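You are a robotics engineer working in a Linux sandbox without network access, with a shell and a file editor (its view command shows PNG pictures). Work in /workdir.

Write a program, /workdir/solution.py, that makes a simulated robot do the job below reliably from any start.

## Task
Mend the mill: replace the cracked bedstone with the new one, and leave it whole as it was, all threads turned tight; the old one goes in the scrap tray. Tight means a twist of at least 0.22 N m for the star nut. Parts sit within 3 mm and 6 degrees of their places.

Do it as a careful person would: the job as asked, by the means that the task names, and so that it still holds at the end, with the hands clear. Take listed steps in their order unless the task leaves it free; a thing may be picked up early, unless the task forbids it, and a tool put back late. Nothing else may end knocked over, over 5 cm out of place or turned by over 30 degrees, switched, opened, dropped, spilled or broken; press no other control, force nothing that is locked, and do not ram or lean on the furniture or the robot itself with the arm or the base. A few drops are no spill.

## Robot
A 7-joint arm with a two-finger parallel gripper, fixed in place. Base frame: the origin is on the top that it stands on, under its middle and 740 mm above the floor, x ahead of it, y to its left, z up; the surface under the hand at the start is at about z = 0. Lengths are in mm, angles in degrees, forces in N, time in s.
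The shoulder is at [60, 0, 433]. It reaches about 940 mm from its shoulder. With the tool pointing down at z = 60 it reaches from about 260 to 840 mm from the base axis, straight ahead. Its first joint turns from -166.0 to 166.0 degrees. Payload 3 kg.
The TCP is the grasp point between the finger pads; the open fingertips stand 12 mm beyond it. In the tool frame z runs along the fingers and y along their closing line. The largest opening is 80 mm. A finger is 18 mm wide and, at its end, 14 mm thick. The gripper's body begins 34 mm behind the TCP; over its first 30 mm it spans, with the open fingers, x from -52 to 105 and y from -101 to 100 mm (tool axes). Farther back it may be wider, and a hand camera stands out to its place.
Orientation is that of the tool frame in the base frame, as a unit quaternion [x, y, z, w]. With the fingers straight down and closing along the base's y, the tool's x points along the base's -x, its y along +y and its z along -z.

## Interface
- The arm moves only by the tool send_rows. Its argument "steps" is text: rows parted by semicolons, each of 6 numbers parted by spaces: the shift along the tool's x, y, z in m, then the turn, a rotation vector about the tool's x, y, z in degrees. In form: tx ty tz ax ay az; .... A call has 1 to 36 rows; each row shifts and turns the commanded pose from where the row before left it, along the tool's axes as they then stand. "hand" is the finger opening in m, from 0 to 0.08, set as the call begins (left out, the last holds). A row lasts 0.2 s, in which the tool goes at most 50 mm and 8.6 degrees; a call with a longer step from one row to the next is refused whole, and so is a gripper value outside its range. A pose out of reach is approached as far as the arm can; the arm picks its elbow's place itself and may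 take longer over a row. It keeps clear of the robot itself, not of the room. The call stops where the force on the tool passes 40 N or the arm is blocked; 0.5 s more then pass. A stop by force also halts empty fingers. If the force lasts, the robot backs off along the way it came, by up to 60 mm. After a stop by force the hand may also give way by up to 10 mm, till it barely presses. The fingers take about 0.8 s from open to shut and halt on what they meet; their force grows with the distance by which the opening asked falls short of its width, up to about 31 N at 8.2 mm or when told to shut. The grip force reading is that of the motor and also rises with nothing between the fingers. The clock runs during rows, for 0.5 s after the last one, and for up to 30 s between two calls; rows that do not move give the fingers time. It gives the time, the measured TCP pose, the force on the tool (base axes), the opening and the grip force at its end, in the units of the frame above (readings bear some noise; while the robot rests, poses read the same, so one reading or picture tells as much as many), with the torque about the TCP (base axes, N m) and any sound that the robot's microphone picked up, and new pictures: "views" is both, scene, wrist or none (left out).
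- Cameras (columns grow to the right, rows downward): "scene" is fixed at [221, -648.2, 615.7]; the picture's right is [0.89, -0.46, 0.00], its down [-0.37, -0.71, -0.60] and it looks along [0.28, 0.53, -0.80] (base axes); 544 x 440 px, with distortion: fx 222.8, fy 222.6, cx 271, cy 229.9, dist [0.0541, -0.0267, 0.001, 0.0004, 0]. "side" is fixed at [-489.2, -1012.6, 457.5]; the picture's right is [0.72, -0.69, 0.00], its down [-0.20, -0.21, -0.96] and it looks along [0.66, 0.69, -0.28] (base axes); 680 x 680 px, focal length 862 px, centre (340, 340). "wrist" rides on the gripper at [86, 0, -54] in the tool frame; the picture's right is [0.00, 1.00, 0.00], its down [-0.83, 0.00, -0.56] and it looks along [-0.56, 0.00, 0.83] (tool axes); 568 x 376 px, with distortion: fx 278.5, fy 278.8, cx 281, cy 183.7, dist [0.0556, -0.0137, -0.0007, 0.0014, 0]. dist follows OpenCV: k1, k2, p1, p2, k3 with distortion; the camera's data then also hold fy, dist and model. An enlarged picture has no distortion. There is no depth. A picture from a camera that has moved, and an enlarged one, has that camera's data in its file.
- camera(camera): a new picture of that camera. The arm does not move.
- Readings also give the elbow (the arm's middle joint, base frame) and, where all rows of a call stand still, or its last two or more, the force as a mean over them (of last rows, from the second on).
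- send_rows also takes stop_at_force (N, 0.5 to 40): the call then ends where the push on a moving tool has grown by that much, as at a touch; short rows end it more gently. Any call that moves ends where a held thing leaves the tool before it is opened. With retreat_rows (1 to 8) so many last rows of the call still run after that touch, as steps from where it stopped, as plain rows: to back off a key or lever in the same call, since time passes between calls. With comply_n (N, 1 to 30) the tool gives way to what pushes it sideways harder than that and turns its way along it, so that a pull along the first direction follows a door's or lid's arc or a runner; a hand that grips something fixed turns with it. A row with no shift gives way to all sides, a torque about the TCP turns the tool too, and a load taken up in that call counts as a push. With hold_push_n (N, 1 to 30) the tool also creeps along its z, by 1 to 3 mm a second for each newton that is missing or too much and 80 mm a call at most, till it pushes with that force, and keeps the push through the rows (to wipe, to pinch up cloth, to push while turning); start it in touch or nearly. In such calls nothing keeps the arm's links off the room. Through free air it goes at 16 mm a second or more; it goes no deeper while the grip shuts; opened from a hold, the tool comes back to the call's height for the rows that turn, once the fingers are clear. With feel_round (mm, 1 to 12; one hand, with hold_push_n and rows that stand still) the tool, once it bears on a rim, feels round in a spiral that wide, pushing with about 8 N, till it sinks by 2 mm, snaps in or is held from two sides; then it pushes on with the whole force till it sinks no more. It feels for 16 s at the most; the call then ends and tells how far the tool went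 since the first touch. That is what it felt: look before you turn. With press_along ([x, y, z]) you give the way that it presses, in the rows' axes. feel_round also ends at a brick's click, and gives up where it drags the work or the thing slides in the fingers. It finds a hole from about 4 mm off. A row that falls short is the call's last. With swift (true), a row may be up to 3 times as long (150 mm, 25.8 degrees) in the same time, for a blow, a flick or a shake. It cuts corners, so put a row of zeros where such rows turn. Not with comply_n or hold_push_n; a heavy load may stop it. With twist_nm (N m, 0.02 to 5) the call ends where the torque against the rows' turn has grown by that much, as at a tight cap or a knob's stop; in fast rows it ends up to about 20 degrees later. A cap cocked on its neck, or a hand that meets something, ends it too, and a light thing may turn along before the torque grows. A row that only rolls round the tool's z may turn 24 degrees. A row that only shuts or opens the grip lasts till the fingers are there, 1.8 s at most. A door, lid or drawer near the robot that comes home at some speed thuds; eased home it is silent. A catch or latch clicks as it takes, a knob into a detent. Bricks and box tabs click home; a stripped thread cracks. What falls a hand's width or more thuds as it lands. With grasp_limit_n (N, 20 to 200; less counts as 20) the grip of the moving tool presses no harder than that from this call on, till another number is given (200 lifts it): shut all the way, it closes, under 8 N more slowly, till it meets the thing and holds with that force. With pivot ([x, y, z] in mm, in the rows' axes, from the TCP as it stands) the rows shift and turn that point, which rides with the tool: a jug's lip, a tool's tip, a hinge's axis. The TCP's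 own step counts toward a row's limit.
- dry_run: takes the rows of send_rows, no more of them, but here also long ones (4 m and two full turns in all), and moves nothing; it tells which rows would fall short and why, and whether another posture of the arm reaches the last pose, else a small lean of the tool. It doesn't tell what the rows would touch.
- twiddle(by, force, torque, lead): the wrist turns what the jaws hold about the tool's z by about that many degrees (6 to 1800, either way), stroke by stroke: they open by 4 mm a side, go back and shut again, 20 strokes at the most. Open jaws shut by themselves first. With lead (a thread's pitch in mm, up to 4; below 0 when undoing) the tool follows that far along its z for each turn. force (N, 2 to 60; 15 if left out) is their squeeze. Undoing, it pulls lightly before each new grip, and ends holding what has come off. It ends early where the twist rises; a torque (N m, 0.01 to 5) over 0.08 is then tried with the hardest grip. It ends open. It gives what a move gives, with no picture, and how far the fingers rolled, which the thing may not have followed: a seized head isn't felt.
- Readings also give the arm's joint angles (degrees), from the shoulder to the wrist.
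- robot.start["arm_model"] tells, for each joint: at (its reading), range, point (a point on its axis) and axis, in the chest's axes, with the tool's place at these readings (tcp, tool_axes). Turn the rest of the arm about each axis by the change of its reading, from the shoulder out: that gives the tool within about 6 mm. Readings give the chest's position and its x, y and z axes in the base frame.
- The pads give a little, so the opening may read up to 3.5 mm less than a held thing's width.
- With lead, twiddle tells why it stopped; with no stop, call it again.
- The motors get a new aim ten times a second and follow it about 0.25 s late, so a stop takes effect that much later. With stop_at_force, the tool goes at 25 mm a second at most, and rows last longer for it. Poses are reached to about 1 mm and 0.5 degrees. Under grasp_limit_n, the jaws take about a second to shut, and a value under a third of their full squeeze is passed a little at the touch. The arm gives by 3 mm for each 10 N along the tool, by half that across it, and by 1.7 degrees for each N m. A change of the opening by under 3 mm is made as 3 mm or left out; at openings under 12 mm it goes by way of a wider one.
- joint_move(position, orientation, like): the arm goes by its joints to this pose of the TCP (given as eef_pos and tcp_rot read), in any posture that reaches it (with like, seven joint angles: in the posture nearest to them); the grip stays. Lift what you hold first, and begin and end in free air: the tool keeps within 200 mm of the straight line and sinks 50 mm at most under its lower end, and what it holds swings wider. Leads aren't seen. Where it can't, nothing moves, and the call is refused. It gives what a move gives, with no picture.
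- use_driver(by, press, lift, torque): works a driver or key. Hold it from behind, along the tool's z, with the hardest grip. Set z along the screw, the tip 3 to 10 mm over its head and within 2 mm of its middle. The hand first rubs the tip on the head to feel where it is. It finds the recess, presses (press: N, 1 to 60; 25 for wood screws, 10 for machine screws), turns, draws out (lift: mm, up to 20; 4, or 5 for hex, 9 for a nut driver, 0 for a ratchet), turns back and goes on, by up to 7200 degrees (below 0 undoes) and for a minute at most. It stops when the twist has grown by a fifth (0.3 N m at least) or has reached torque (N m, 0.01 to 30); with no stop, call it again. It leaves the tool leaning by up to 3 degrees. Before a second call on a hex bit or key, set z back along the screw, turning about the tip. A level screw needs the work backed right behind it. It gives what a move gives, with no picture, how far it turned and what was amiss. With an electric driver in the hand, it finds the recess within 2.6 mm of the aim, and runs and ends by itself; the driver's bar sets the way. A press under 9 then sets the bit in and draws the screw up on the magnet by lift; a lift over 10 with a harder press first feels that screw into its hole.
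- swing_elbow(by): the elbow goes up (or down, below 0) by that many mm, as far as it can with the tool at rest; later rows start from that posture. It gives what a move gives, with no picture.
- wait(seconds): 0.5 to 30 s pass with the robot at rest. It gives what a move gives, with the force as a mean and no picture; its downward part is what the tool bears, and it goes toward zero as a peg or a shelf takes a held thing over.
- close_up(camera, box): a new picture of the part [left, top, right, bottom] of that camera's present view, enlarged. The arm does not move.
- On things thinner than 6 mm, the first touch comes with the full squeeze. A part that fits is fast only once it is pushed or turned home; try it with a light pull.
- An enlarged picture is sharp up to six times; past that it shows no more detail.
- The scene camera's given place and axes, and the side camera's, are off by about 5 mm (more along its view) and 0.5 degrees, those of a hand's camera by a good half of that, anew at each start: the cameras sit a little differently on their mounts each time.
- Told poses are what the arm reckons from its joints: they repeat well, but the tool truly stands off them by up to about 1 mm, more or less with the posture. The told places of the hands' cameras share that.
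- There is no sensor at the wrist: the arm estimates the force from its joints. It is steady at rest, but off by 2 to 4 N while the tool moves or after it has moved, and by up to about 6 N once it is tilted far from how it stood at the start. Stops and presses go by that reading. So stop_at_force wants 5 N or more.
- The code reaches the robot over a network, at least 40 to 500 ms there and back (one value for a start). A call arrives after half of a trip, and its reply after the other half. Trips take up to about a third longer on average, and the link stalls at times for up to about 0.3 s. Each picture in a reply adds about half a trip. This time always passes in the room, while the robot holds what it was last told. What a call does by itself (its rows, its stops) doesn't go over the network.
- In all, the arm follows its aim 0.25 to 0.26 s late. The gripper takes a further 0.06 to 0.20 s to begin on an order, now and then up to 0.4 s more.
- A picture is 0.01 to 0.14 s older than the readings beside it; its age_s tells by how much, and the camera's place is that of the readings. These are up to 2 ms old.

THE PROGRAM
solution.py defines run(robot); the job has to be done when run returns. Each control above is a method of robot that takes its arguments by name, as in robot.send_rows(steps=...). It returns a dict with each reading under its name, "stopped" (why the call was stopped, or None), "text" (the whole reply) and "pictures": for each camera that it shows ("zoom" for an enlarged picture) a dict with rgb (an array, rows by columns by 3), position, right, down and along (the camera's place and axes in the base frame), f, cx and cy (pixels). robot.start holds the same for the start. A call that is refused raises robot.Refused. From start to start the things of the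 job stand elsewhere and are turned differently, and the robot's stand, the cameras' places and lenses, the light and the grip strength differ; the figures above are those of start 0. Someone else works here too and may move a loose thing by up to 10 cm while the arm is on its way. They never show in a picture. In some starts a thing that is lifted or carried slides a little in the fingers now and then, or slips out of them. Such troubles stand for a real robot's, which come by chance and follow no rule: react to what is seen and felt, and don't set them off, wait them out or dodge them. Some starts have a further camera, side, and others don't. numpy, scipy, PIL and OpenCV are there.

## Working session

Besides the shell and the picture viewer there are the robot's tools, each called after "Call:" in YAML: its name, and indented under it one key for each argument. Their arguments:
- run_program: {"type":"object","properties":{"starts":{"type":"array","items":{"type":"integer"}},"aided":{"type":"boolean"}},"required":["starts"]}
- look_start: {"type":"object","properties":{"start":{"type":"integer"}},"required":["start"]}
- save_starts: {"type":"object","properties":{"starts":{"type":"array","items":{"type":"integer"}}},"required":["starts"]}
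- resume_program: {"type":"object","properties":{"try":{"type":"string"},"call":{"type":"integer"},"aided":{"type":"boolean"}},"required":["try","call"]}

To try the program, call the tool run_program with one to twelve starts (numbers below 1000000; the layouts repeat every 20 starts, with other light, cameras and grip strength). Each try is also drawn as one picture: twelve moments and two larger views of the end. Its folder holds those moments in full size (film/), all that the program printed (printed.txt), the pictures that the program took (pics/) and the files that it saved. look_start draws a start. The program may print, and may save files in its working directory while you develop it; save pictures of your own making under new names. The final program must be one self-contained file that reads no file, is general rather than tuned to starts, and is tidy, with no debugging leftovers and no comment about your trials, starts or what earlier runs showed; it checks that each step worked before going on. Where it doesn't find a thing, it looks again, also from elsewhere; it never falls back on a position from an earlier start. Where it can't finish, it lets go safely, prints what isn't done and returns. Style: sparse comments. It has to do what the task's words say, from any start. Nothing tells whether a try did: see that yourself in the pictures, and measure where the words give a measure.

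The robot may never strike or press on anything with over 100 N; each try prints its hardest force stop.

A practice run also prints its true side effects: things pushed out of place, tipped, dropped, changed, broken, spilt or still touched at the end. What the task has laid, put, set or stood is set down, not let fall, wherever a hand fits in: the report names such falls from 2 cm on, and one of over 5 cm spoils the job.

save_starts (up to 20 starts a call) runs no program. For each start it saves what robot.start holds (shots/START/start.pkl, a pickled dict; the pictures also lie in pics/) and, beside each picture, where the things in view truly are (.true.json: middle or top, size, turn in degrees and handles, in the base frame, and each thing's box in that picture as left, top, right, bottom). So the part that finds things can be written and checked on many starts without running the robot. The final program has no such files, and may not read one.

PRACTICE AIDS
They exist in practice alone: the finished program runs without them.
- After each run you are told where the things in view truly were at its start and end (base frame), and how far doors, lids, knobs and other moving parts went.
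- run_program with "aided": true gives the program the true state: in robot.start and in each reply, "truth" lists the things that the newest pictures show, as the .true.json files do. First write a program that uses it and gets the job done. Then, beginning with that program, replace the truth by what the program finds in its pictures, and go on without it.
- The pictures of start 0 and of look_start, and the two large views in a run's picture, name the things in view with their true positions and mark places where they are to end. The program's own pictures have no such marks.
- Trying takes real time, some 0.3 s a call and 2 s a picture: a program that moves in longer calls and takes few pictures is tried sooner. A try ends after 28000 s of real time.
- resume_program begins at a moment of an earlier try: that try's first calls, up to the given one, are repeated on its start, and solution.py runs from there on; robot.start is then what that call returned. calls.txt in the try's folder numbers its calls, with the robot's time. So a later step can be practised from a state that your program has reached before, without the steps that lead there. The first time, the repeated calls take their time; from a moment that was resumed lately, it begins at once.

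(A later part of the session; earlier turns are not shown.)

```bash
cd /workdir; ls runs/050_start413 runs/050_start413/film | head -60; cat runs/050_start413/printed.txt; tail -70 runs/050_start413/calls.txt | cut -c1-260
```

```text
runs/050_start413:
calls.txt
film
film.png
pics
printed.txt
solution.py

runs/050_start413/film:
00_0s.png
01_23s.png
02_59s.png
03_97s.png
04_123s.png
05_157s.png
06_196s.png
07_246s.png
08_309s.png
09_430s.png
10_534s.png
11_668s.png
Stopped: the star nut does not go home. Not done: screwing the star nut down, tightening the star nut.
303 520.6 s send_rows
304 521.6 s send_rows
305 523.2 s send_rows
306 524.6 s send_rows
307 526.2 s send_rows
308 527.0 s send_rows
309 528.3 s send_rows
310 529.9 s send_rows
311 530.1 s dry_run
312 534.5 s send_rows
313 535.3 s send_rows
314 536.2 s send_rows
315 537.2 s send_rows
316 538.0 s send_rows
317 539.5 s send_rows
318 540.5 s send_rows
319 542.5 s send_rows
320 544.1 s send_rows
321 545.5 s send_rows
322 546.5 s send_rows
323 547.3 s send_rows
324 547.7 s dry_run
325 549.6 s send_rows
326 551.2 s send_rows
327 552.2 s send_rows
328 554.9 s send_rows
329 556.3 s send_rows
330 557.1 s send_rows
331 558.2 s send_rows
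332 559.8 s send_rows
333 561.2 s send_rows
334 562.9 s send_rows
335 563.7 s send_rows
336 565.1 s send_rows
337 566.6 s send_rows
338 566.7 s dry_run
339 570.3 s send_rows
340 571.1 s send_rows
341 572.0 s send_rows
342 573.1 s send_rows
343 574.1 s send_rows
344 575.0 s send_rows
345 576.8 s send_rows
346 577.5 s send_rows
347 579.6 s send_rows
348 580.9 s send_rows
349 581.9 s send_rows
350 582.7 s send_rows
351 584.5 s send_rows
352 587.5 s send_rows
353 588.9 s send_rows
354 592.0 s send_rows
355 593.9 s send_rows
356 596.9 s send_rows
357 598.3 s send_rows
358 601.1 s send_rows
359 603.5 s send_rows
360 606.3 s send_rows
361 607.9 s send_rows
362 610.7 s send_rows
363 614.0 s twiddle
364 650.1 s twiddle
365 654.7 s twiddle
366 656.5 s twiddle
367 658.5 s send_rows
368 660.8 s send_rows
369 662.4 s send_rows
370 663.2 s send_rows
371 665.0 s send_rows
372 667.6 s send_rows
```

```bash
cd /workdir; wc -l src/*.py
```

```text
  239 src/a_arm.py
  101 src/b_shapes.py
  199 src/c_view.py
  836 src/d_job.py
  380 src/m1.py
   99 src/z_log.py
 1854 total
```

View /workdir/runs/050_start413/film.png

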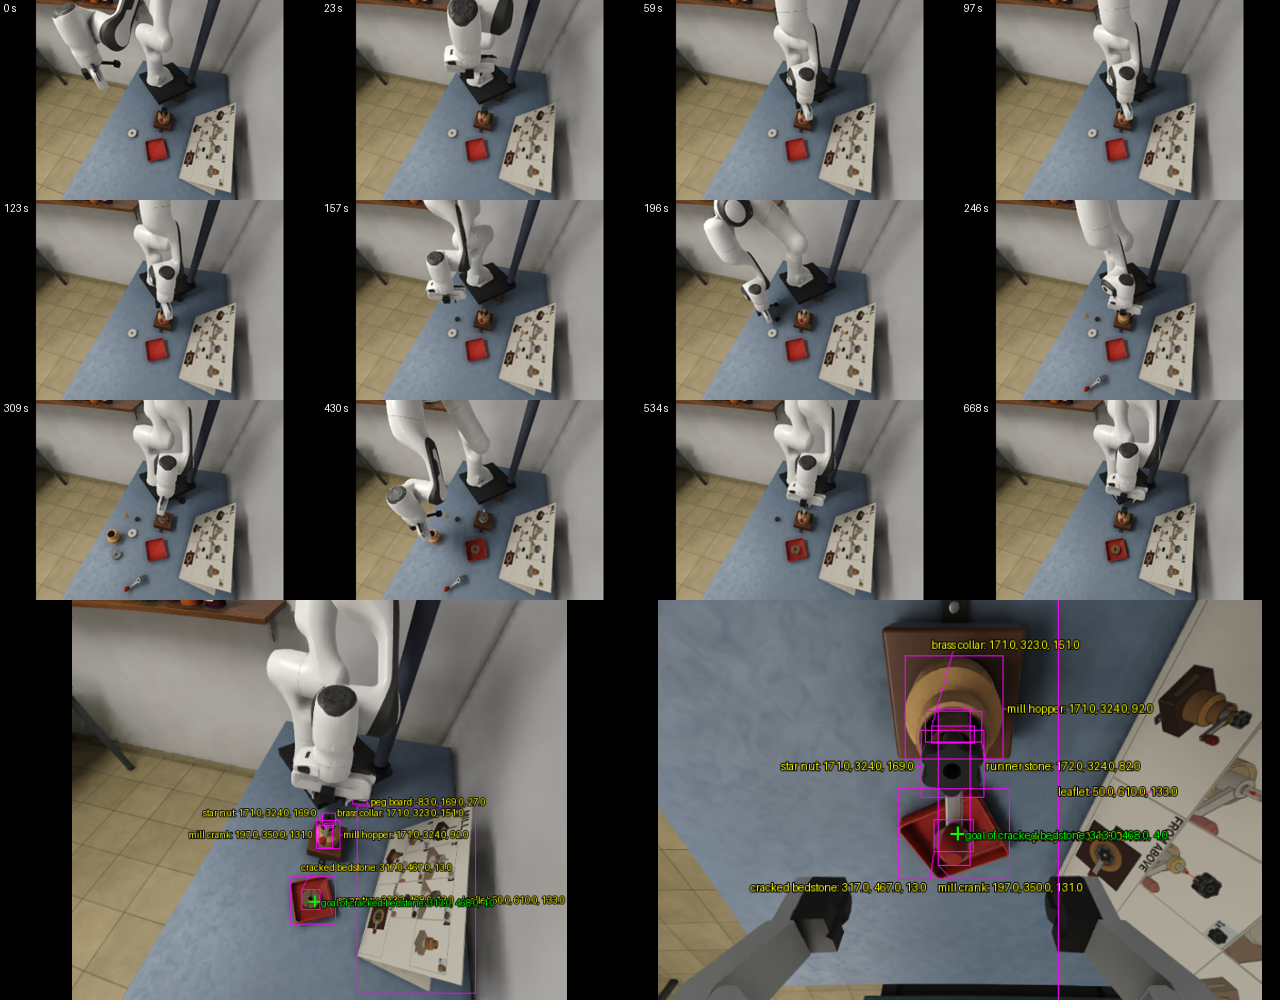

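```bash
cd /workdir; cat src/a_arm.py; ls runs/050_start413/pics | tail -40
```

```text
"""Replaces the mill's cracked bedstone, guided by the wrist camera and by touch."""
from contextlib import suppress
from copy import copy
from dataclasses import dataclass, replace
from itertools import chain, filterfalse, islice, tee

import cv2
import numpy as np
from scipy.optimize import least_squares
from scipy.spatial.transform import Rotation

SHOULDER = np.array([60.0, 0.0, 433.0])
FIRST_AXIS = SHOULDER[:2]
UP = np.array([0.0, 0.0, 1.0])
STILL = [0.0] * 6


class Trouble(Exception):
    pass


class Slipped(Trouble):
    pass


class OutOfReach(Trouble):
    pass


def spin(degrees):
    return Rotation.from_euler('z', degrees, degrees=True)


def tipped(yaw, tilt):
    return spin(yaw) * Rotation.from_euler('y', tilt, degrees=True)


def heading(degrees):
    return np.array([np.cos(np.radians(degrees)), np.sin(np.radians(degrees))])


def bearing(vector):
    return float(np.degrees(np.arctan2(vector[1], vector[0])))


def wrap(angle, period=360.0):
    return (angle + period / 2) % period - period / 2


def unit(vector):
    return vector / np.linalg.norm(vector)


def lattice(*axes):
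    return np.stack(np.meshgrid(*axes, indexing='ij'), -1).reshape(-1, len(axes)).astype(float)


def span(half, step):
    return step * np.arange(-round(half / step), round(half / step) + 1)


# A hand pose is [x, y, z, yaw, lean]. At yaw 0 the wrist camera is on the -x side;
# a positive lean tips the hand's body toward the yaw and lifts the camera.
def attitude(yaw, lean):
    return tipped(yaw, lean) * Rotation.from_quat([0, 1, 0, 0])


def azimuth(place):
    return bearing(place[:2] - FIRST_AXIS)


def radius(place):
    return np.linalg.norm(place[:2] - FIRST_AXIS)


def easy_yaw(place, yaw, period=360.0):
    """The equivalent yaw nearest to the middle of the wrist's range at that place."""
    middle = azimuth(place) + 45
    return middle + wrap(yaw - middle, period)


def raised(pose, by):
    return np.array([*pose[:2], pose[2] + by, *pose[3:]], float)


def at_height(pose, z):
    return raised(pose, z - pose[2])


def within_reach(pose):
    return np.array([*(FIRST_AXIS + np.clip(radius(pose), 300, 690) * heading(azimuth(pose))), *pose[2:]])


def forearm(pose, swing=0.0):
    """Roughly, with the elbow up: the hand's root, the forearm's direction and the arm's left."""
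    root = pose[:3] - 207 * attitude(*pose[3:]).apply(UP)
    line = root - SHOULDER
    length, left = np.linalg.norm(line), np.array([*heading(bearing(line) + 90), 0])
    dip = np.arccos(min((length ** 2 + 440 ** 2 - 327 ** 2) / (2 * length * 440), 1))
    turn = Rotation.from_rotvec(np.radians(swing) * unit(line)) * Rotation.from_rotvec(dip * left)
    return root, turn.apply(unit(line)), left


def awkward(pose):
    """Whether the wrist comes near to bending backward, which throws the elbow out."""
    _, along, left = forearm(pose)
    return bool(np.cross(along, attitude(*pose[3:]).apply(UP)) @ left < 0.15)


def rows_between(a, b, step, turn, roll):
    d = b - a
    only_rolls = np.linalg.norm(d[:3]) < abs(d[3]) / 220 and max(abs(a[4]), abs(b[4])) < 0.01
    count = int(np.ceil(max(np.linalg.norm(d[:3]) / step, np.hypot(d[3], d[4]) / (roll if only_rolls else turn)) - 1e-4))
    poses = np.linspace(a, b, count + 1)
    rows = []
    for p, q in zip(poses, poses[1:]):
        back = attitude(*p[3:]).inv()
        rows.append([*back.apply(q[:3] - p[:3]) / 1000, *(back * attitude(*q[3:])).as_rotvec(degrees=True)])
    return rows


def as_text(rows):
    return '; '.join(' '.join(f'{value:.7f}' for value in row) for row in rows)


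class Arm:
    """Moves by absolute poses. `aim` follows the commanded pose, from which the robot's rows start."""

    def __init__(self, robot):
        self.robot = robot
        self.reply = robot.start
        self.resync()

    @property
    def position(self):
        return np.array(self.reply['eef_pos'], float)

    @property
    def rotation(self):
        return Rotation.from_quat(self.reply['tcp_rot'])

    @property
    def gap(self):
        return self.reply['finger_gap']

    def resync(self):
        axes = self.rotation.as_matrix()
        by_joints = azimuth(self.position) - self.reply['joint angles'][6]
        yaw = by_joints + wrap(bearing(axes[:, 1]) - 90 - by_joints)
        self.aim = np.array([*self.position, yaw, np.degrees(np.arcsin(axes[2, 0]))])
        straighten = (self.rotation.inv() * attitude(*self.aim[3:])).as_rotvec(degrees=True)
        count = int(np.linalg.norm(straighten) / 8) + 1
        self.owed = [[0, 0, 0, *straighten / count]] * count

    def path(self, poses, *limits):
        stops = [self.aim, *(np.asarray(pose, float) for pose in poses)]
        return self.owed + [row for a, b in zip(stops, stops[1:]) for row in rows_between(a, b, *limits)]

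    def reaches(self, *poses):
        try:
            return 'fall short' not in self.robot.dry_run(steps=as_text(self.path(poses, 400, 45, 45) + [STILL]))['text']
        except self.robot.Refused:
            return False

    def move(self, *poses, step=40.0, roll=23.9, pause=0, **options):
        """Goes through the poses. False if a touch or a slip stopped the arm."""
        rows = self.path(poses, step, min(roll, 8.0), roll) + [STILL] * pause or [STILL]
        for first in range(0, len(rows), 36):
            self.reply = self.robot.send_rows(steps=as_text(rows[first:first + 36]), **options)
            if self.reply['stopped']:
                break
        began, goal = self.aim, np.array(poses[-1] if poses else self.aim, float)
        way = goal - began
        if not self.reply['stopped']:
            self.aim, self.owed = goal, []
        elif 'on the row' in self.reply['stopped'] and len(poses) == 1 and np.abs(way[:3]).max() > 3 * np.abs(way[3:]).max():
            self.aim, self.owed = began + way * ((self.position - began[:3]) @ way[:3]) / (way[:3] @ way[:3]), []
        else:
            self.resync()
        return not self.reply['stopped']

    def is_at(self, pose, within):
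        askew = (self.rotation.inv() * attitude(*pose[3:])).magnitude()
        return np.linalg.norm(self.position - pose[:3]) < within and np.degrees(askew) < 0.7 * within

    def go(self, *poses, within=3.0, **options):
        """Goes through free air and makes sure of arriving. False if the arm was stopped."""
        goal = np.asarray(poses[-1], float)
        for attempt in range(3):
            if not self.move(*poses, **options):
                return False
            if self.is_at(goal, within if attempt == 0 else 3.0):
                return True
            self.resync()
            self.lift_elbow()
            poses = [goal]
        raise OutOfReach('the arm does not reach where it has to go')

    def lower(self, pose, beyond=0.0, force=8.0):
        """Feels its way down to a pose, slowly at the end. Gives the height left over."""
        if self.aim[2] > pose[2] + 8:
            for _ in range(2):
                if self.move(raised(pose, 6), stop_at_force=force):
                    break
            else:
                return self.position[2] - pose[2]
        self.move(raised(pose, -beyond), step=1.5, stop_at_force=force)
        return self.position[2] - pose[2]

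    def press(self, *poses, **options):
        down = self.rotation.inv().apply(-UP).tolist()
        self.move(*poses, roll=2.0, pause=3, hold_push_n=10, press_along=down, **options)
        self.resync()

    def jaws(self, opening):
        self.move(pause=3, hand=min(opening, 80) / 1000)

    def lift_elbow(self):
        root, _, left = forearm(self.aim)
        out = np.cross(unit(root - SHOULDER), self.reply['elbow'] - SHOULDER)
        if abs(unit(out) @ left) < np.cos(np.radians(22)):
            with suppress(self.robot.Refused):
                self.reply = self.robot.swing_elbow(by=400)

    def unwind(self):
        """Rises clear of everything and goes by the joints into the usual posture."""
        self.move(at_height(self.aim, max(self.aim[2], 380)), step=20)
        angle = azimuth(self.position)
        if self.position[2] > 290:
            with suppress(self.robot.Refused):
                self.reply = self.robot.joint_move(position=[*(FIRST_AXIS + 420 * heading(angle)).tolist(), 420],
                                                   orientation=attitude(angle, 0).as_quat().tolist(),
                                                   like=[angle, 0, 0, 130, 0, 50, 0])
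        self.resync()

    def twiddle(self, **options):
        self.reply = self.robot.twiddle(**options)
        self.resync()
        return self.reply['stopped'] or ''
267_wrist.json
267_wrist.png
274_wrist.json
274_wrist.png
283_wrist.json
283_wrist.png
290_wrist.json
290_wrist.png
295_wrist.json
295_wrist.png
301_wrist.json
301_wrist.png
311_wrist.json
311_wrist.png
318_wrist.json
318_wrist.png
324_wrist.json
324_wrist.png
330_wrist.json
330_wrist.png
340_wrist.json
340_wrist.png
346_wrist.json
346_wrist.png
351_wrist.json
351_wrist.png
358_wrist.json
358_wrist.png
367_wrist.json
367_wrist.png
374_wrist.json
374_wrist.png
380_wrist.json
380_wrist.png
386_wrist.json
386_wrist.png
395_wrist.json
395_wrist.png
417_wrist.json
417_wrist.png
```

```bash
cd /workdir; sed -n 1,430p src/d_job.py
```

```text
@dataclass(frozen=True, eq=False)
class Thing:
    """`seat` and `rest` are the heights of its grip point, the origin of its shape, on the mill and on the table."""
    name: str
    shape: Shape
    symmetry: float   # the least turn that looks the same; 0 if it is round
    discs: tuple      # what it takes up on the table: (x, y, radius, height)
    seat: float = 0.0
    rest: float = 0.0
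    width: float = 0.0
    lean: float = 0.0
    rest_tilt: float = 0.0
    tumbled: tuple = ()      # how else it may lie after a fall: (height, tilt, twist, toll on its score)
    side_grip: float = 0.0   # how far along its axis it is taken when it lies on its side

    @property
    def depth(self):
        return self.shape.origin[2]

    @property
    def opening(self):
        return min(self.width + 24, 80)


NUT = Thing('star nut', SHAPES['nut'], 60, ((0, 0, 20, 20),), 178.5, 15, 35.7,
            tumbled=((4.6, 180, 0, -0.04), (17.7, 90, 30, 0)), side_grip=4)
COLLAR = Thing('collar', SHAPES['collar'], 0, ((0, 0, 15, 8),), 161.5, 14.5, 29.3)
CRANK = Thing('crank', SHAPES['crank'], 360, ((-25, 0, 18, 30), (0, 0, 20, 65), (35, 0, 16, 50), (75, 0, 18, 40)),
              148, 54.3, 22.4, rest_tilt=35, tumbled=((11.7, 90, 90, 0), (11.7, 90, -90, 0)), side_grip=-27)
HOPPER = Thing('hopper', SHAPES['hopper'], 0, ((0, 0, 40, 84),), 136, 86, 53.6, tumbled=((40, 90, 0, 0),))
# The spindle is too long for an upright hand to reach the stones.
RUNNER = Thing('runner stone', SHAPES['runner'], 180, ((0, 0, 28, 18),), 92.5, 20, 55.5, lean=45,
               tumbled=((-2.7, 180, 0, 0.06), (28, 90, 0, 0)))
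NEW_STONE = replace(RUNNER, name='new bedstone', shape=SHAPES['stone'], symmetry=90, seat=74.5)
OLD_STONE = replace(NEW_STONE, name='cracked bedstone', shape=SHAPES['old'], tumbled=RUNNER.tumbled[1:])
TRAY_FLOOR = 4.0
TRAY_WALLS = [(x, y, 6, 27) for x, y in lattice(span(56, 8), span(56, 8)) if 56 in (abs(x), abs(y))]
TRAY = Thing('scrap tray', SHAPES['tray'], 90, ((0, 0, 50, TRAY_FLOOR), *TRAY_WALLS))
STACK = (NUT, COLLAR, CRANK, HOPPER, RUNNER)

ROBOT_DISCS = [(0, 0, 230, 110), (*FIRST_AXIS, 110, 280)]
MILL_DISCS = [(0, 0, 20, 172), (0, 0, 42, 136), (-70, 0, 16, 9), (70, 0, 16, 9), *lattice((-30, 30), (-30, 30), [45], [50])]
CRANK_DISCS = [(45, 0, 16, 147), (74, 0, 14, 179)]
SPINDLE_TOP = 168.0
NUT_HOME = 169.5
PITCH = 1.5
STROKE = 240
SNUG = 0.33
TIGHT = 0.45
HOVER = 225.0
OVERVIEW = 420.0
LIKELY, SURE, BEYOND_DOUBT = 0.38, 0.5, 0.62
LEAN_UP, LEAN_DOWN = 50.0, -35.0   # as far as the hand can lean close to the table
TAPS = [(0, 0), *((1.3, a) for a in (0, 180, 60, 240, 120, 300)), (0, 0), *((2.5, a) for a in range(0, 360, 36))]


@dataclass
class Hold:
    part: Thing
    offset: np.ndarray   # the part's origin in the tool frame
    lean: float          # the hand's lean with the part upright
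    twist: float         # the part's yaw less the hand's
    tumbled: bool = False

    def hand(self, origin, yaw, tilt=0.0):
        lean = self.lean + tilt
        return np.array([*(origin[:3] - attitude(yaw, lean).apply(self.offset)), yaw, lean])

    def pose(self, arm):
        return np.array([*(arm.position + arm.rotation.apply(self.offset)), arm.aim[3], arm.aim[4] - self.lean, self.twist])


def hand_points(opening):
    """The hand's outline in the tool frame, with the way that its fingers sweep as they shut."""
    finger = (-9, 12), (0, 12), (14, 12), (21, -4), (28, -20)
    palm = (0, -34), (20, -34), (26, -70), (30, -100)
    fittings = (-52, -42), (-52, -57), (-52, -80), (-36, -42), (45, -62), (60, -62), (75, -61), (97, -47), (110, -67)
    points = [(x, side * (opening / 2 + out), z) for x in (-9, 9) for side in (-1, 1) for out, z in finger]
    points += [(side * x, y, z) for side in (-1, 1) for x, z in palm for y in np.linspace(-101, 101, 13)]
    points += [(x, y, z) for y in (-16, 0, 16) for x, z in fittings]
    points += [(*(r * heading(angle)), z) for r, z in ((50, -110), (60, -140)) for angle in range(0, 360, 20)]
    return np.array(points, float)


def wrist_centres(pose):
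    """The centres of balls that fill the wrist and the end of the forearm, for some swings of the elbow."""
    tool, centres = attitude(*pose[3:]).apply(UP), []
    for swing in (-22, 0, 22):
        root, along, left = forearm(pose, swing)
        hinge = unit(np.cross(along, tool) + 0.2 * left)
        wrist = root + 88 * unit(np.cross(hinge, tool))
        centres += [root, root - 45 * tool, wrist, wrist + 42 * hinge, wrist + 84 * hinge, wrist + 70 * hinge - 90 * along]
    return np.array(centres)


def room(pose, opening, discs):
    """The least distance of the hand and the wrist from upright discs (x, y, radius, height)."""
    discs = discs[np.argsort(np.linalg.norm(discs[:, :2] - pose[:2], axis=1) - discs[:, 2])[:400]]

    def distance(points):
        beside = np.linalg.norm(points[:, None, :2] - discs[:, :2], axis=2) - discs[:, 2]
        above = points[:, 2:] - discs[:, 3]
        return np.where((beside > 0) & (above > 0), np.hypot(beside, above), np.maximum(beside, above)).min()

    return min(distance(attitude(*pose[3:]).apply(hand_points(opening)) + pose[:3]), distance(wrist_centres(pose)) - 53)


def on_side(place):
    return 45 < place[4] < 135


def footprint(thing, place):
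    if on_side(place):
        points = placed(place, thing.shape.hull)
        return [(x, y, 7, points[:, 2].max()) for x, y in 10 * np.unique(np.round(points[:, :2] / 10), axis=0)]
    return [(*(place[:2] + x * heading(place[3]) + y * heading(place[3] + 90)), r, h) for x, y, r, h in thing.discs]


class Job:
    def __init__(self, robot):
        self.robot = robot
        self.arm = Arm(robot)
        self.mount = np.zeros(6)
        self.mill = None
        self.clutter = []
        self.places = {}
        self.hold = None
        self.first_sight = None
        self.nut_home = None
        self.chosen = None
        self.shunned = []

    # The room. The mill's frame has x along the crank and y toward the leaflet behind the mill.
    def at(self, x, y, z):
        return placed(self.mill, [x, y, z])

    def mounted(self, place, within=6):
        return np.linalg.norm(place[:2] - self.mill[:2]) < within

    def known(self, but=(), mill=True):
        discs = []
        if mill:
            own = MILL_DISCS + (CRANK_DISCS if self.mounted(self.places[CRANK]) else [])
            discs += [(*self.at(x, y, 0)[:2], r, h) for x, y, r, h in own]
        for thing, place in self.places.items():
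            if thing not in but and not self.mounted(place):
                discs += footprint(thing, place)
        return discs

    def obstacles(self, but=(), mill=True):
        return np.array(ROBOT_DISCS + self.clutter + self.known(but, mill), float)

    def map_clutter(self, overviews):
        """Takes all else that is not seen to be bare table for an obstacle, the taller the farther it reaches.
        What lies before the table's front edge gets a height below zero."""
        xs, ys = np.arange(-400, 521, 20), np.arange(-460, 401, 20)
        points = placed(self.mill, lattice(xs, ys, [0]))
        free = np.any([view.sample(view.clear * (1 - view.foreign), view.project(points)) > 0.5 for view in overviews], 0)
        for x, y, r, _ in self.known():
            free |= np.hypot(points[:, 0] - x, points[:, 1] - y) < r + 25
        free = free.reshape(len(xs), -1)
        drop = (np.cumsum(free, 1) == 0) & (ys < ys[free.any(0)].min() + 40)
        depth = 20 * cv2.distanceTransform(np.uint8(~free & ~drop), cv2.DIST_L2, 5)
        bulky = cv2.dilate(depth, np.ones((9, 9))) > 70
        heights = np.where(drop, -50, np.minimum(2.5 * depth + 20, np.where(bulky, 280, 60)))
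        self.clutter = [(x, y, 14, height) for (x, y, _), height in zip(points[~free.ravel()], heights[~free])]

    # Moving.
    def route(self, pose):
        arm = self.arm
        z = max(HOVER, SPINDLE_TOP + 27 + self.hold.part.depth) if self.hold else HOVER
        first, last = (within_reach(at_height(p, max(z, p[2]))) for p in (arm.aim, np.asarray(pose, float)))
        middle = (first + last) / 2
        middle[:2] = FIRST_AXIS + (radius(first) + radius(last)) / 2 * heading((azimuth(first) + azimuth(last)) / 2)
        return [at_height(arm.aim, max(arm.aim[2], z - 100)), first, middle, last]

    def travel(self, pose, **options):
        self.go(*self.route(pose), step=25 if self.hold else 40, **options)
        self.arm.lift_elbow()
        if np.abs(self.arm.aim - pose).max() > 0.01:
            self.go(pose, step=25, **options)

    def go(self, *poses, **options):
        arrived = self.arm.go(*poses, **options)
        self.check_grip()
        if not arrived:
            raise OutOfReach('something is in the way of the arm')

    def check_grip(self):
        if self.hold and self.arm.gap < (10 if self.hold.tumbled else self.hold.part.width - 6):
            raise Slipped(f'the {self.hold.part.name} slips out of the fingers')

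    def reaches(self, pose):
        return self.arm.reaches(*self.route(pose), raised(pose, 90), pose)

    def has_failed(self, pose):
        return any(np.all(np.abs(pose - other) < [25, 25, 25, 20, 6]) for other in self.shunned)

    def reachable(self, poses):
        """The first of the poses that is within reach; those that have failed before come last."""
        self.chosen = None
        fresh, failed = tee(poses)
        for pose in chain(filterfalse(self.has_failed, fresh), filter(self.has_failed, failed)):
            if self.reaches(pose):
                self.chosen = pose.copy()
                return pose
        raise OutOfReach('no safe pose is within reach')

    # Seeing.
    def look(self):
        arm = self.arm
        arm.move(views='wrist')
        self.check_grip()
        return View(arm.reply['pictures']['wrist'], arm.position, arm.rotation, arm.gap, self.mount)

    def look_closely(self, view, place, size):
        """An enlarged view of what the last view shows round a place."""
        arm, frame = self.arm, np.array(view.clear.shape[::-1])
        half = frame / 2 * min(view.scale(place) * max(size, 70) / 170, 0.9)
        middle = np.clip(view.project(place[:3] * [1, 1, 0.5]), half, frame - half)
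        reply = self.robot.close_up(camera='wrist', box=[int(edge) for edge in (*(middle - half), *(middle + half))])
        return View(reply['pictures']['zoom'], arm.position, arm.rotation, arm.gap, self.mount)

    def look_down_on(self, place, height, turn=0.0):
        """A view from above a place; None if that is out of reach."""
        pose = within_reach(np.array([*place[:2], height, easy_yaw(place, azimuth(place) + turn), 20]))
        if not self.arm.reaches(*self.route(pose), pose):
            self.arm.unwind()
            if not self.arm.reaches(*self.route(pose), pose):
                return None
        self.travel(pose)
        return self.look()

    def sweep(self):
        yield self.look()
        start = azimuth(self.arm.position)
        self.go(at_height(self.arm.aim, max(self.arm.aim[2], OVERVIEW)), hand=0.08)
        for lean in (10, -10):
            for angle in sorted(range(-90, 91, 30), key=lambda angle: abs(angle - start)):
                pose = np.array([*(FIRST_AXIS + 305 * heading(angle)), OVERVIEW + 30, angle, lean])
                if self.arm.reaches(*self.route(pose)):
                    self.travel(pose)
                    yield self.look()

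    def find_mill(self):
        shape = SHAPES['mill']
        for view in self.sweep():
            ahead = np.array([*(view.told[:2] + 230 * heading(self.arm.aim[3])), 0, 0, 0, 0])
            pose, support = search(view, shape, ahead, 450, 90)
            if support < SURE:
                continue
            self.go(at_height(self.arm.aim, max(self.arm.aim[2], OVERVIEW)), hand=0.08)
            view = self.look_down_on(pose, OVERVIEW)
            if view is None:
                continue
            self.mill, support = fit(view, shape, pose, lattice(span(12, 2), span(12, 2), [0]), [[0, 0, 0]], [3, 3, 0, 2, 0, 0])
            crank, _ = fit(view, CRANK.shape, raised(self.mill, CRANK.seat), lattice(span(4, 1), span(4, 1), [0]),
                           lattice(range(0, 360, 90), [0], [0]), [1, 1, 0, 2, 0, 0])
            if support > SURE:
                self.mill[3] = wrap(self.mill[3] + 90 * round((crank[3] - self.mill[3]) / 90))
                return view
        raise Trouble('the mill is nowhere to be seen')

    def calibrate(self, overviews):
        """Fits the mill's place and the camera's mount together to views from three sides. False if these do not agree."""
        shape, views = SHAPES['mill'], []
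        for turn in (-90, 0, 90):
            self.travel([*self.at(0, 0, 250), easy_yaw(self.mill, self.mill[3] + 30, 90) + turn, 0])
            views.append(self.look())
        shifts = lattice(span(16, 1), span(16, 1), [0])
        poses, supports = zip(*(fit(view, shape, self.mill, shifts, [[0, 0, 0]], [3, 3, 0, 1, 0, 0]) for view in views))
        middle = (poses[0] + poses[2]) / 2
        self.mount[:3] = np.mean([view.told_axes @ (middle - pose)[:3] for view, pose in zip(views, poses)], 0)
        self.mill, self.mount[:] = refine(overviews + views, shape, middle, [4, 4, 0, 2, 0, 0], [2, 2, 2, 0.25, 0.25, 0.25],
                                          reaches=(7, 5, 3, 2, 2))
        return all(view.support(shape, self.mill)[0] > max(SURE, 0.88 * alone) for view, alone in zip(views, supports))

    def survey(self):
        self.mount[:] = 0
        overviews = [self.find_mill()]
        for x, y in ((200, -60), (150, -220), (-250, -130), (-50, -220)):
            view = self.look_down_on(self.at(x, y, 0), OVERVIEW)
            overviews += [view] if view else []
        if not self.calibrate(overviews[:1] * 2 + overviews[-1:]):
            return False
        for part in (*STACK, OLD_STONE):
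            self.places[part] = raised(self.mill, NUT_HOME if part is NUT else part.seat)
        for thing in (TRAY, NEW_STONE):
            self.places[thing] = np.array([*self.at(130, -60, thing.rest), 0, 0, 0])
            sightings = [self.search(thing, view, self.places[thing], 360) for view in overviews]
            place, support = max(sightings, key=lambda found: found[1])
            if support > SURE:
                self.places[thing] = place
            else:
                self.find(thing)
        self.map_clutter(overviews)
        return True

    def search(self, thing, view, near, reach, tumbled=()):
        """The best fit on the table, of the thing upright or in one of the other ways to lie."""
        taken = [disc for disc in self.obstacles(but=(thing,)) if disc[3] != TRAY_FLOOR]
        view, fits = view.without(self.known(but=(thing, TRAY))), []
        for height, tilt, twist, toll in ((thing.rest, thing.rest_tilt, 0, 0), *tumbled):
            guess = np.array([*near[:2], height, near[3], tilt, twist])
            symmetry = 360 if on_side(guess) else thing.symmetry
            found, support = search(view, thing.shape, guess, reach, symmetry, taken)
            found[3] = near[3] + wrap(found[3] - near[3], symmetry or 360)
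            fits.append((support - toll, found, support))
        return max(fits, key=lambda found: found[0])[1:]

    def find(self, thing):
        """Looks for a thing on the table, first where it was and then all round the mill."""
        near = [(self.places[thing], 260, turn, 140) for turn in (0, 90)]
        far = [(np.r_[self.at(x, y, 0), self.places[thing][3:]], 340, 45, 350)
               for x, y in ((150, -150), (-100, -150), (-100, 30), (250, 30), (300, -250), (0, -330), (-280, -250))]
        best = SURE, None
        for place, height, turn, reach in near + far:
            view = self.look_down_on(place, height, turn)
            if view:
                found, support = self.search(thing, view, place, reach, thing.tumbled)
                if support > LIKELY and thing.tumbled:
                    size = thing.shape.size
                    found, support = self.search(thing, self.look_closely(view, found, size), found, size / 2, thing.tumbled)
                best = max(best, (support, found), key=lambda sighting: sighting[0])
                if support > BEYOND_DOUBT:
                    break
        if best[1] is None:
            raise Trouble(f'the {thing.name} is nowhere to be seen')
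        self.places[thing] = best[1]

    def confirm(self, thing, view):
        """Whether a thing is about where it was; if so, its place is brought up to date."""
        place = self.places[thing]
        turns = bool(thing.symmetry) or on_side(place)
        found, support = fit(view, thing.shape, place, lattice(span(9, 1.5), span(9, 1.5), [0]),
                             lattice(span(16 * turns, 4), [0], [0]), [3, 3, 0, 3 * turns, 0, 0])
        if support < (LIKELY if on_side(place) else SURE):
            return False
        self.places[thing] = found
        return True

    def see_on_spindle(self, part):
        """The part's pose on the spindle, seen from above; None if it is not there."""
        lowest = NUT_HOME if part is NUT else part.seat
        heights = np.arange(-3, SPINDLE_TOP + part.depth - lowest, 1.5)
        play, yaws = span(7.5 * (part is HOPPER), 2.5), span(part.symmetry / 2, 3)
        guess = np.array([*self.at(0, 0, lowest), self.places[part][3], 0, 0])
        for turn in (0, -40):
            yaw = easy_yaw(self.mill, self.mill[3] - (90 if part.lean else 0) + turn)
            self.travel([*self.at(0, 0, HOVER), yaw, 0])
            found, support = fit(self.look(), part.shape, guess, lattice(play, play, heights), lattice(yaws, [0], [0]),
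                                 [0.3, 0.3, 3, 3 * bool(part.symmetry), 0, 0])
            if support > 0.42 and found[2] > lowest - 7:
                return found
        return None

    def locate(self, part):
        if self.mounted(self.places[part], within=80):
            found = self.see_on_spindle(part)
            if found is not None:
                riding = part is CRANK and abs(wrap(found[3] - self.mill[3], 180)) > 8
                astray = part is HOPPER and not self.mounted(found, within=3)
                seated = abs(found[2] - part.seat) < (4 if part is NUT else 5) and not riding and not astray
                self.places[part] = np.array([*self.mill[:2], part.seat if seated else found[2], *found[3:]])
                return
        self.find(part)

    def see_in_hand(self, slide):
        """How the held part lies in the fingers, as [x, z, lean, twist]; None if the picture does not tell."""
        arm, hold = self.arm, self.hold
        part, view = hold.part, self.look()
        shifts = arm.rotation.apply(lattice(span(min(slide, 9), 1.5), [0], np.arange(-min(slide, 6), slide + 1, 1.5)))
        turns = lattice([0], [0] if part.lean else span(12, 4), span(12, 4) if part.symmetry > 60 else [0])
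        pose, support = fit(view, part.shape, hold.pose(arm), shifts, turns, [2, 2, 2, 0, 3, 3 * bool(part.symmetry)], 0.01)
        x, _, z = arm.rotation.inv().apply(pose[:3] - arm.position)
        return np.array([x, z, arm.aim[4] - pose[4], pose[5]]) if support > 0.45 else None

    def update_hold(self):
        """Takes over any slide since the grasp; comparing two sights cancels the camera's errors."""
        sight = self.see_in_hand(15)
        if sight is not None:
            hold, seen = self.first_sight
            x, z, lean, twist = sight - seen
            slid = np.hypot(x, z) > 1.5 or abs(lean) > (4 if hold.part.lean else 1.5)
            self.hold = replace(hold, offset=hold.offset + np.array([x, 0, z]) * slid, lean=hold.lean + lean * slid,
                                twist=sight[3] if hold.part.symmetry > 60 else hold.twist)

    # Handling.
    def usual_grip(self, part):
        """The hand's pose at the part's seat: a leaning hand comes from the front, as nearly as the wrist likes."""
        turns = range(-90 if part.lean else 0, 1, 15)
        return min((np.array([*self.at(0, 0, part.seat), self.mill[3] + turn, part.lean]) for turn in turns), key=awkward)

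    def all_grips(self, part):
        """The hand poses round a part, first those of the lean that suits best. That of a tumbled part lets it be tipped up."""
        place = self.places[part]
        yaws = place[3] + np.arange(0, 360, part.symmetry) if part in (NUT, CRANK) else self.mill[3] + np.arange(0, 360, 15)
        if on_side(place):
            x, y, z = placed(place, part.side_grip * UP)
            ways = (0, LEAN_UP - 5 * (part is CRANK)), (180, LEAN_DOWN), (0, 0), (180, -2)
            grips = [(x, y, max(z, 20), place[3] + turn, lean) for turn, lean in ways]
            # A flat part that has rolled up to something can still be taken by its faces.
            x, y, z = placed(place, part.shape.hull.mean(0))
            grips += [(x, y, z, place[3] + turn, -2) for turn in (90, -90) if part not in (CRANK, HOPPER)]
        elif place[4] == 180:
            # Taken across the tips of its lobes, the nut comes to stand on two of them.
            yaws += 30 * (part is NUT)
            grips = [(*(place[:2] + 4 * bool(lean) * heading(yaw)), 18, yaw, lean) for lean in (LEAN_UP, 0) for yaw in yaws]
        else:
            others = () if self.mounted(place) or part is CRANK else (0,) if part.lean else (12, -12, 22, -20)
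            leans = [part.lean, *others]
            grips = [(*place[:3], yaw, lean + place[4]) for lean in leans for yaw in yaws]
        return [np.array([x, y, z, easy_yaw(place, yaw), lean]) for x, y, z, yaw, lean in grips]

    def grips(self, part):
        """The grips that leave room, the best first."""
        place, poses, options = self.places[part], self.all_grips(part), []
        discs = self.obstacles(but=(part,), mill=not self.mounted(place))
        usual, ample = self.usual_grip(part)[3], 3 if part.lean or place[4] > 45 else 9
        for pose in poses:
            on_mill = wrap(pose[3] + self.mill[3] - place[3] - usual, part.symmetry if 0 < part.symmetry < 180 else 360)
            space = room(pose, part.opening, discs)
            cost = abs(on_mill) / 15 + abs(wrap(pose[3] - usual)) / 45 - min(space, 12)
            if space > -6:
                options.append((-min(space, ample), awkward(pose), abs(pose[4] - poses[0][4]), cost, pose))
        return [option[4] for option in sorted(options, key=lambda option: option[:4])]

    def approach(self, part):
```

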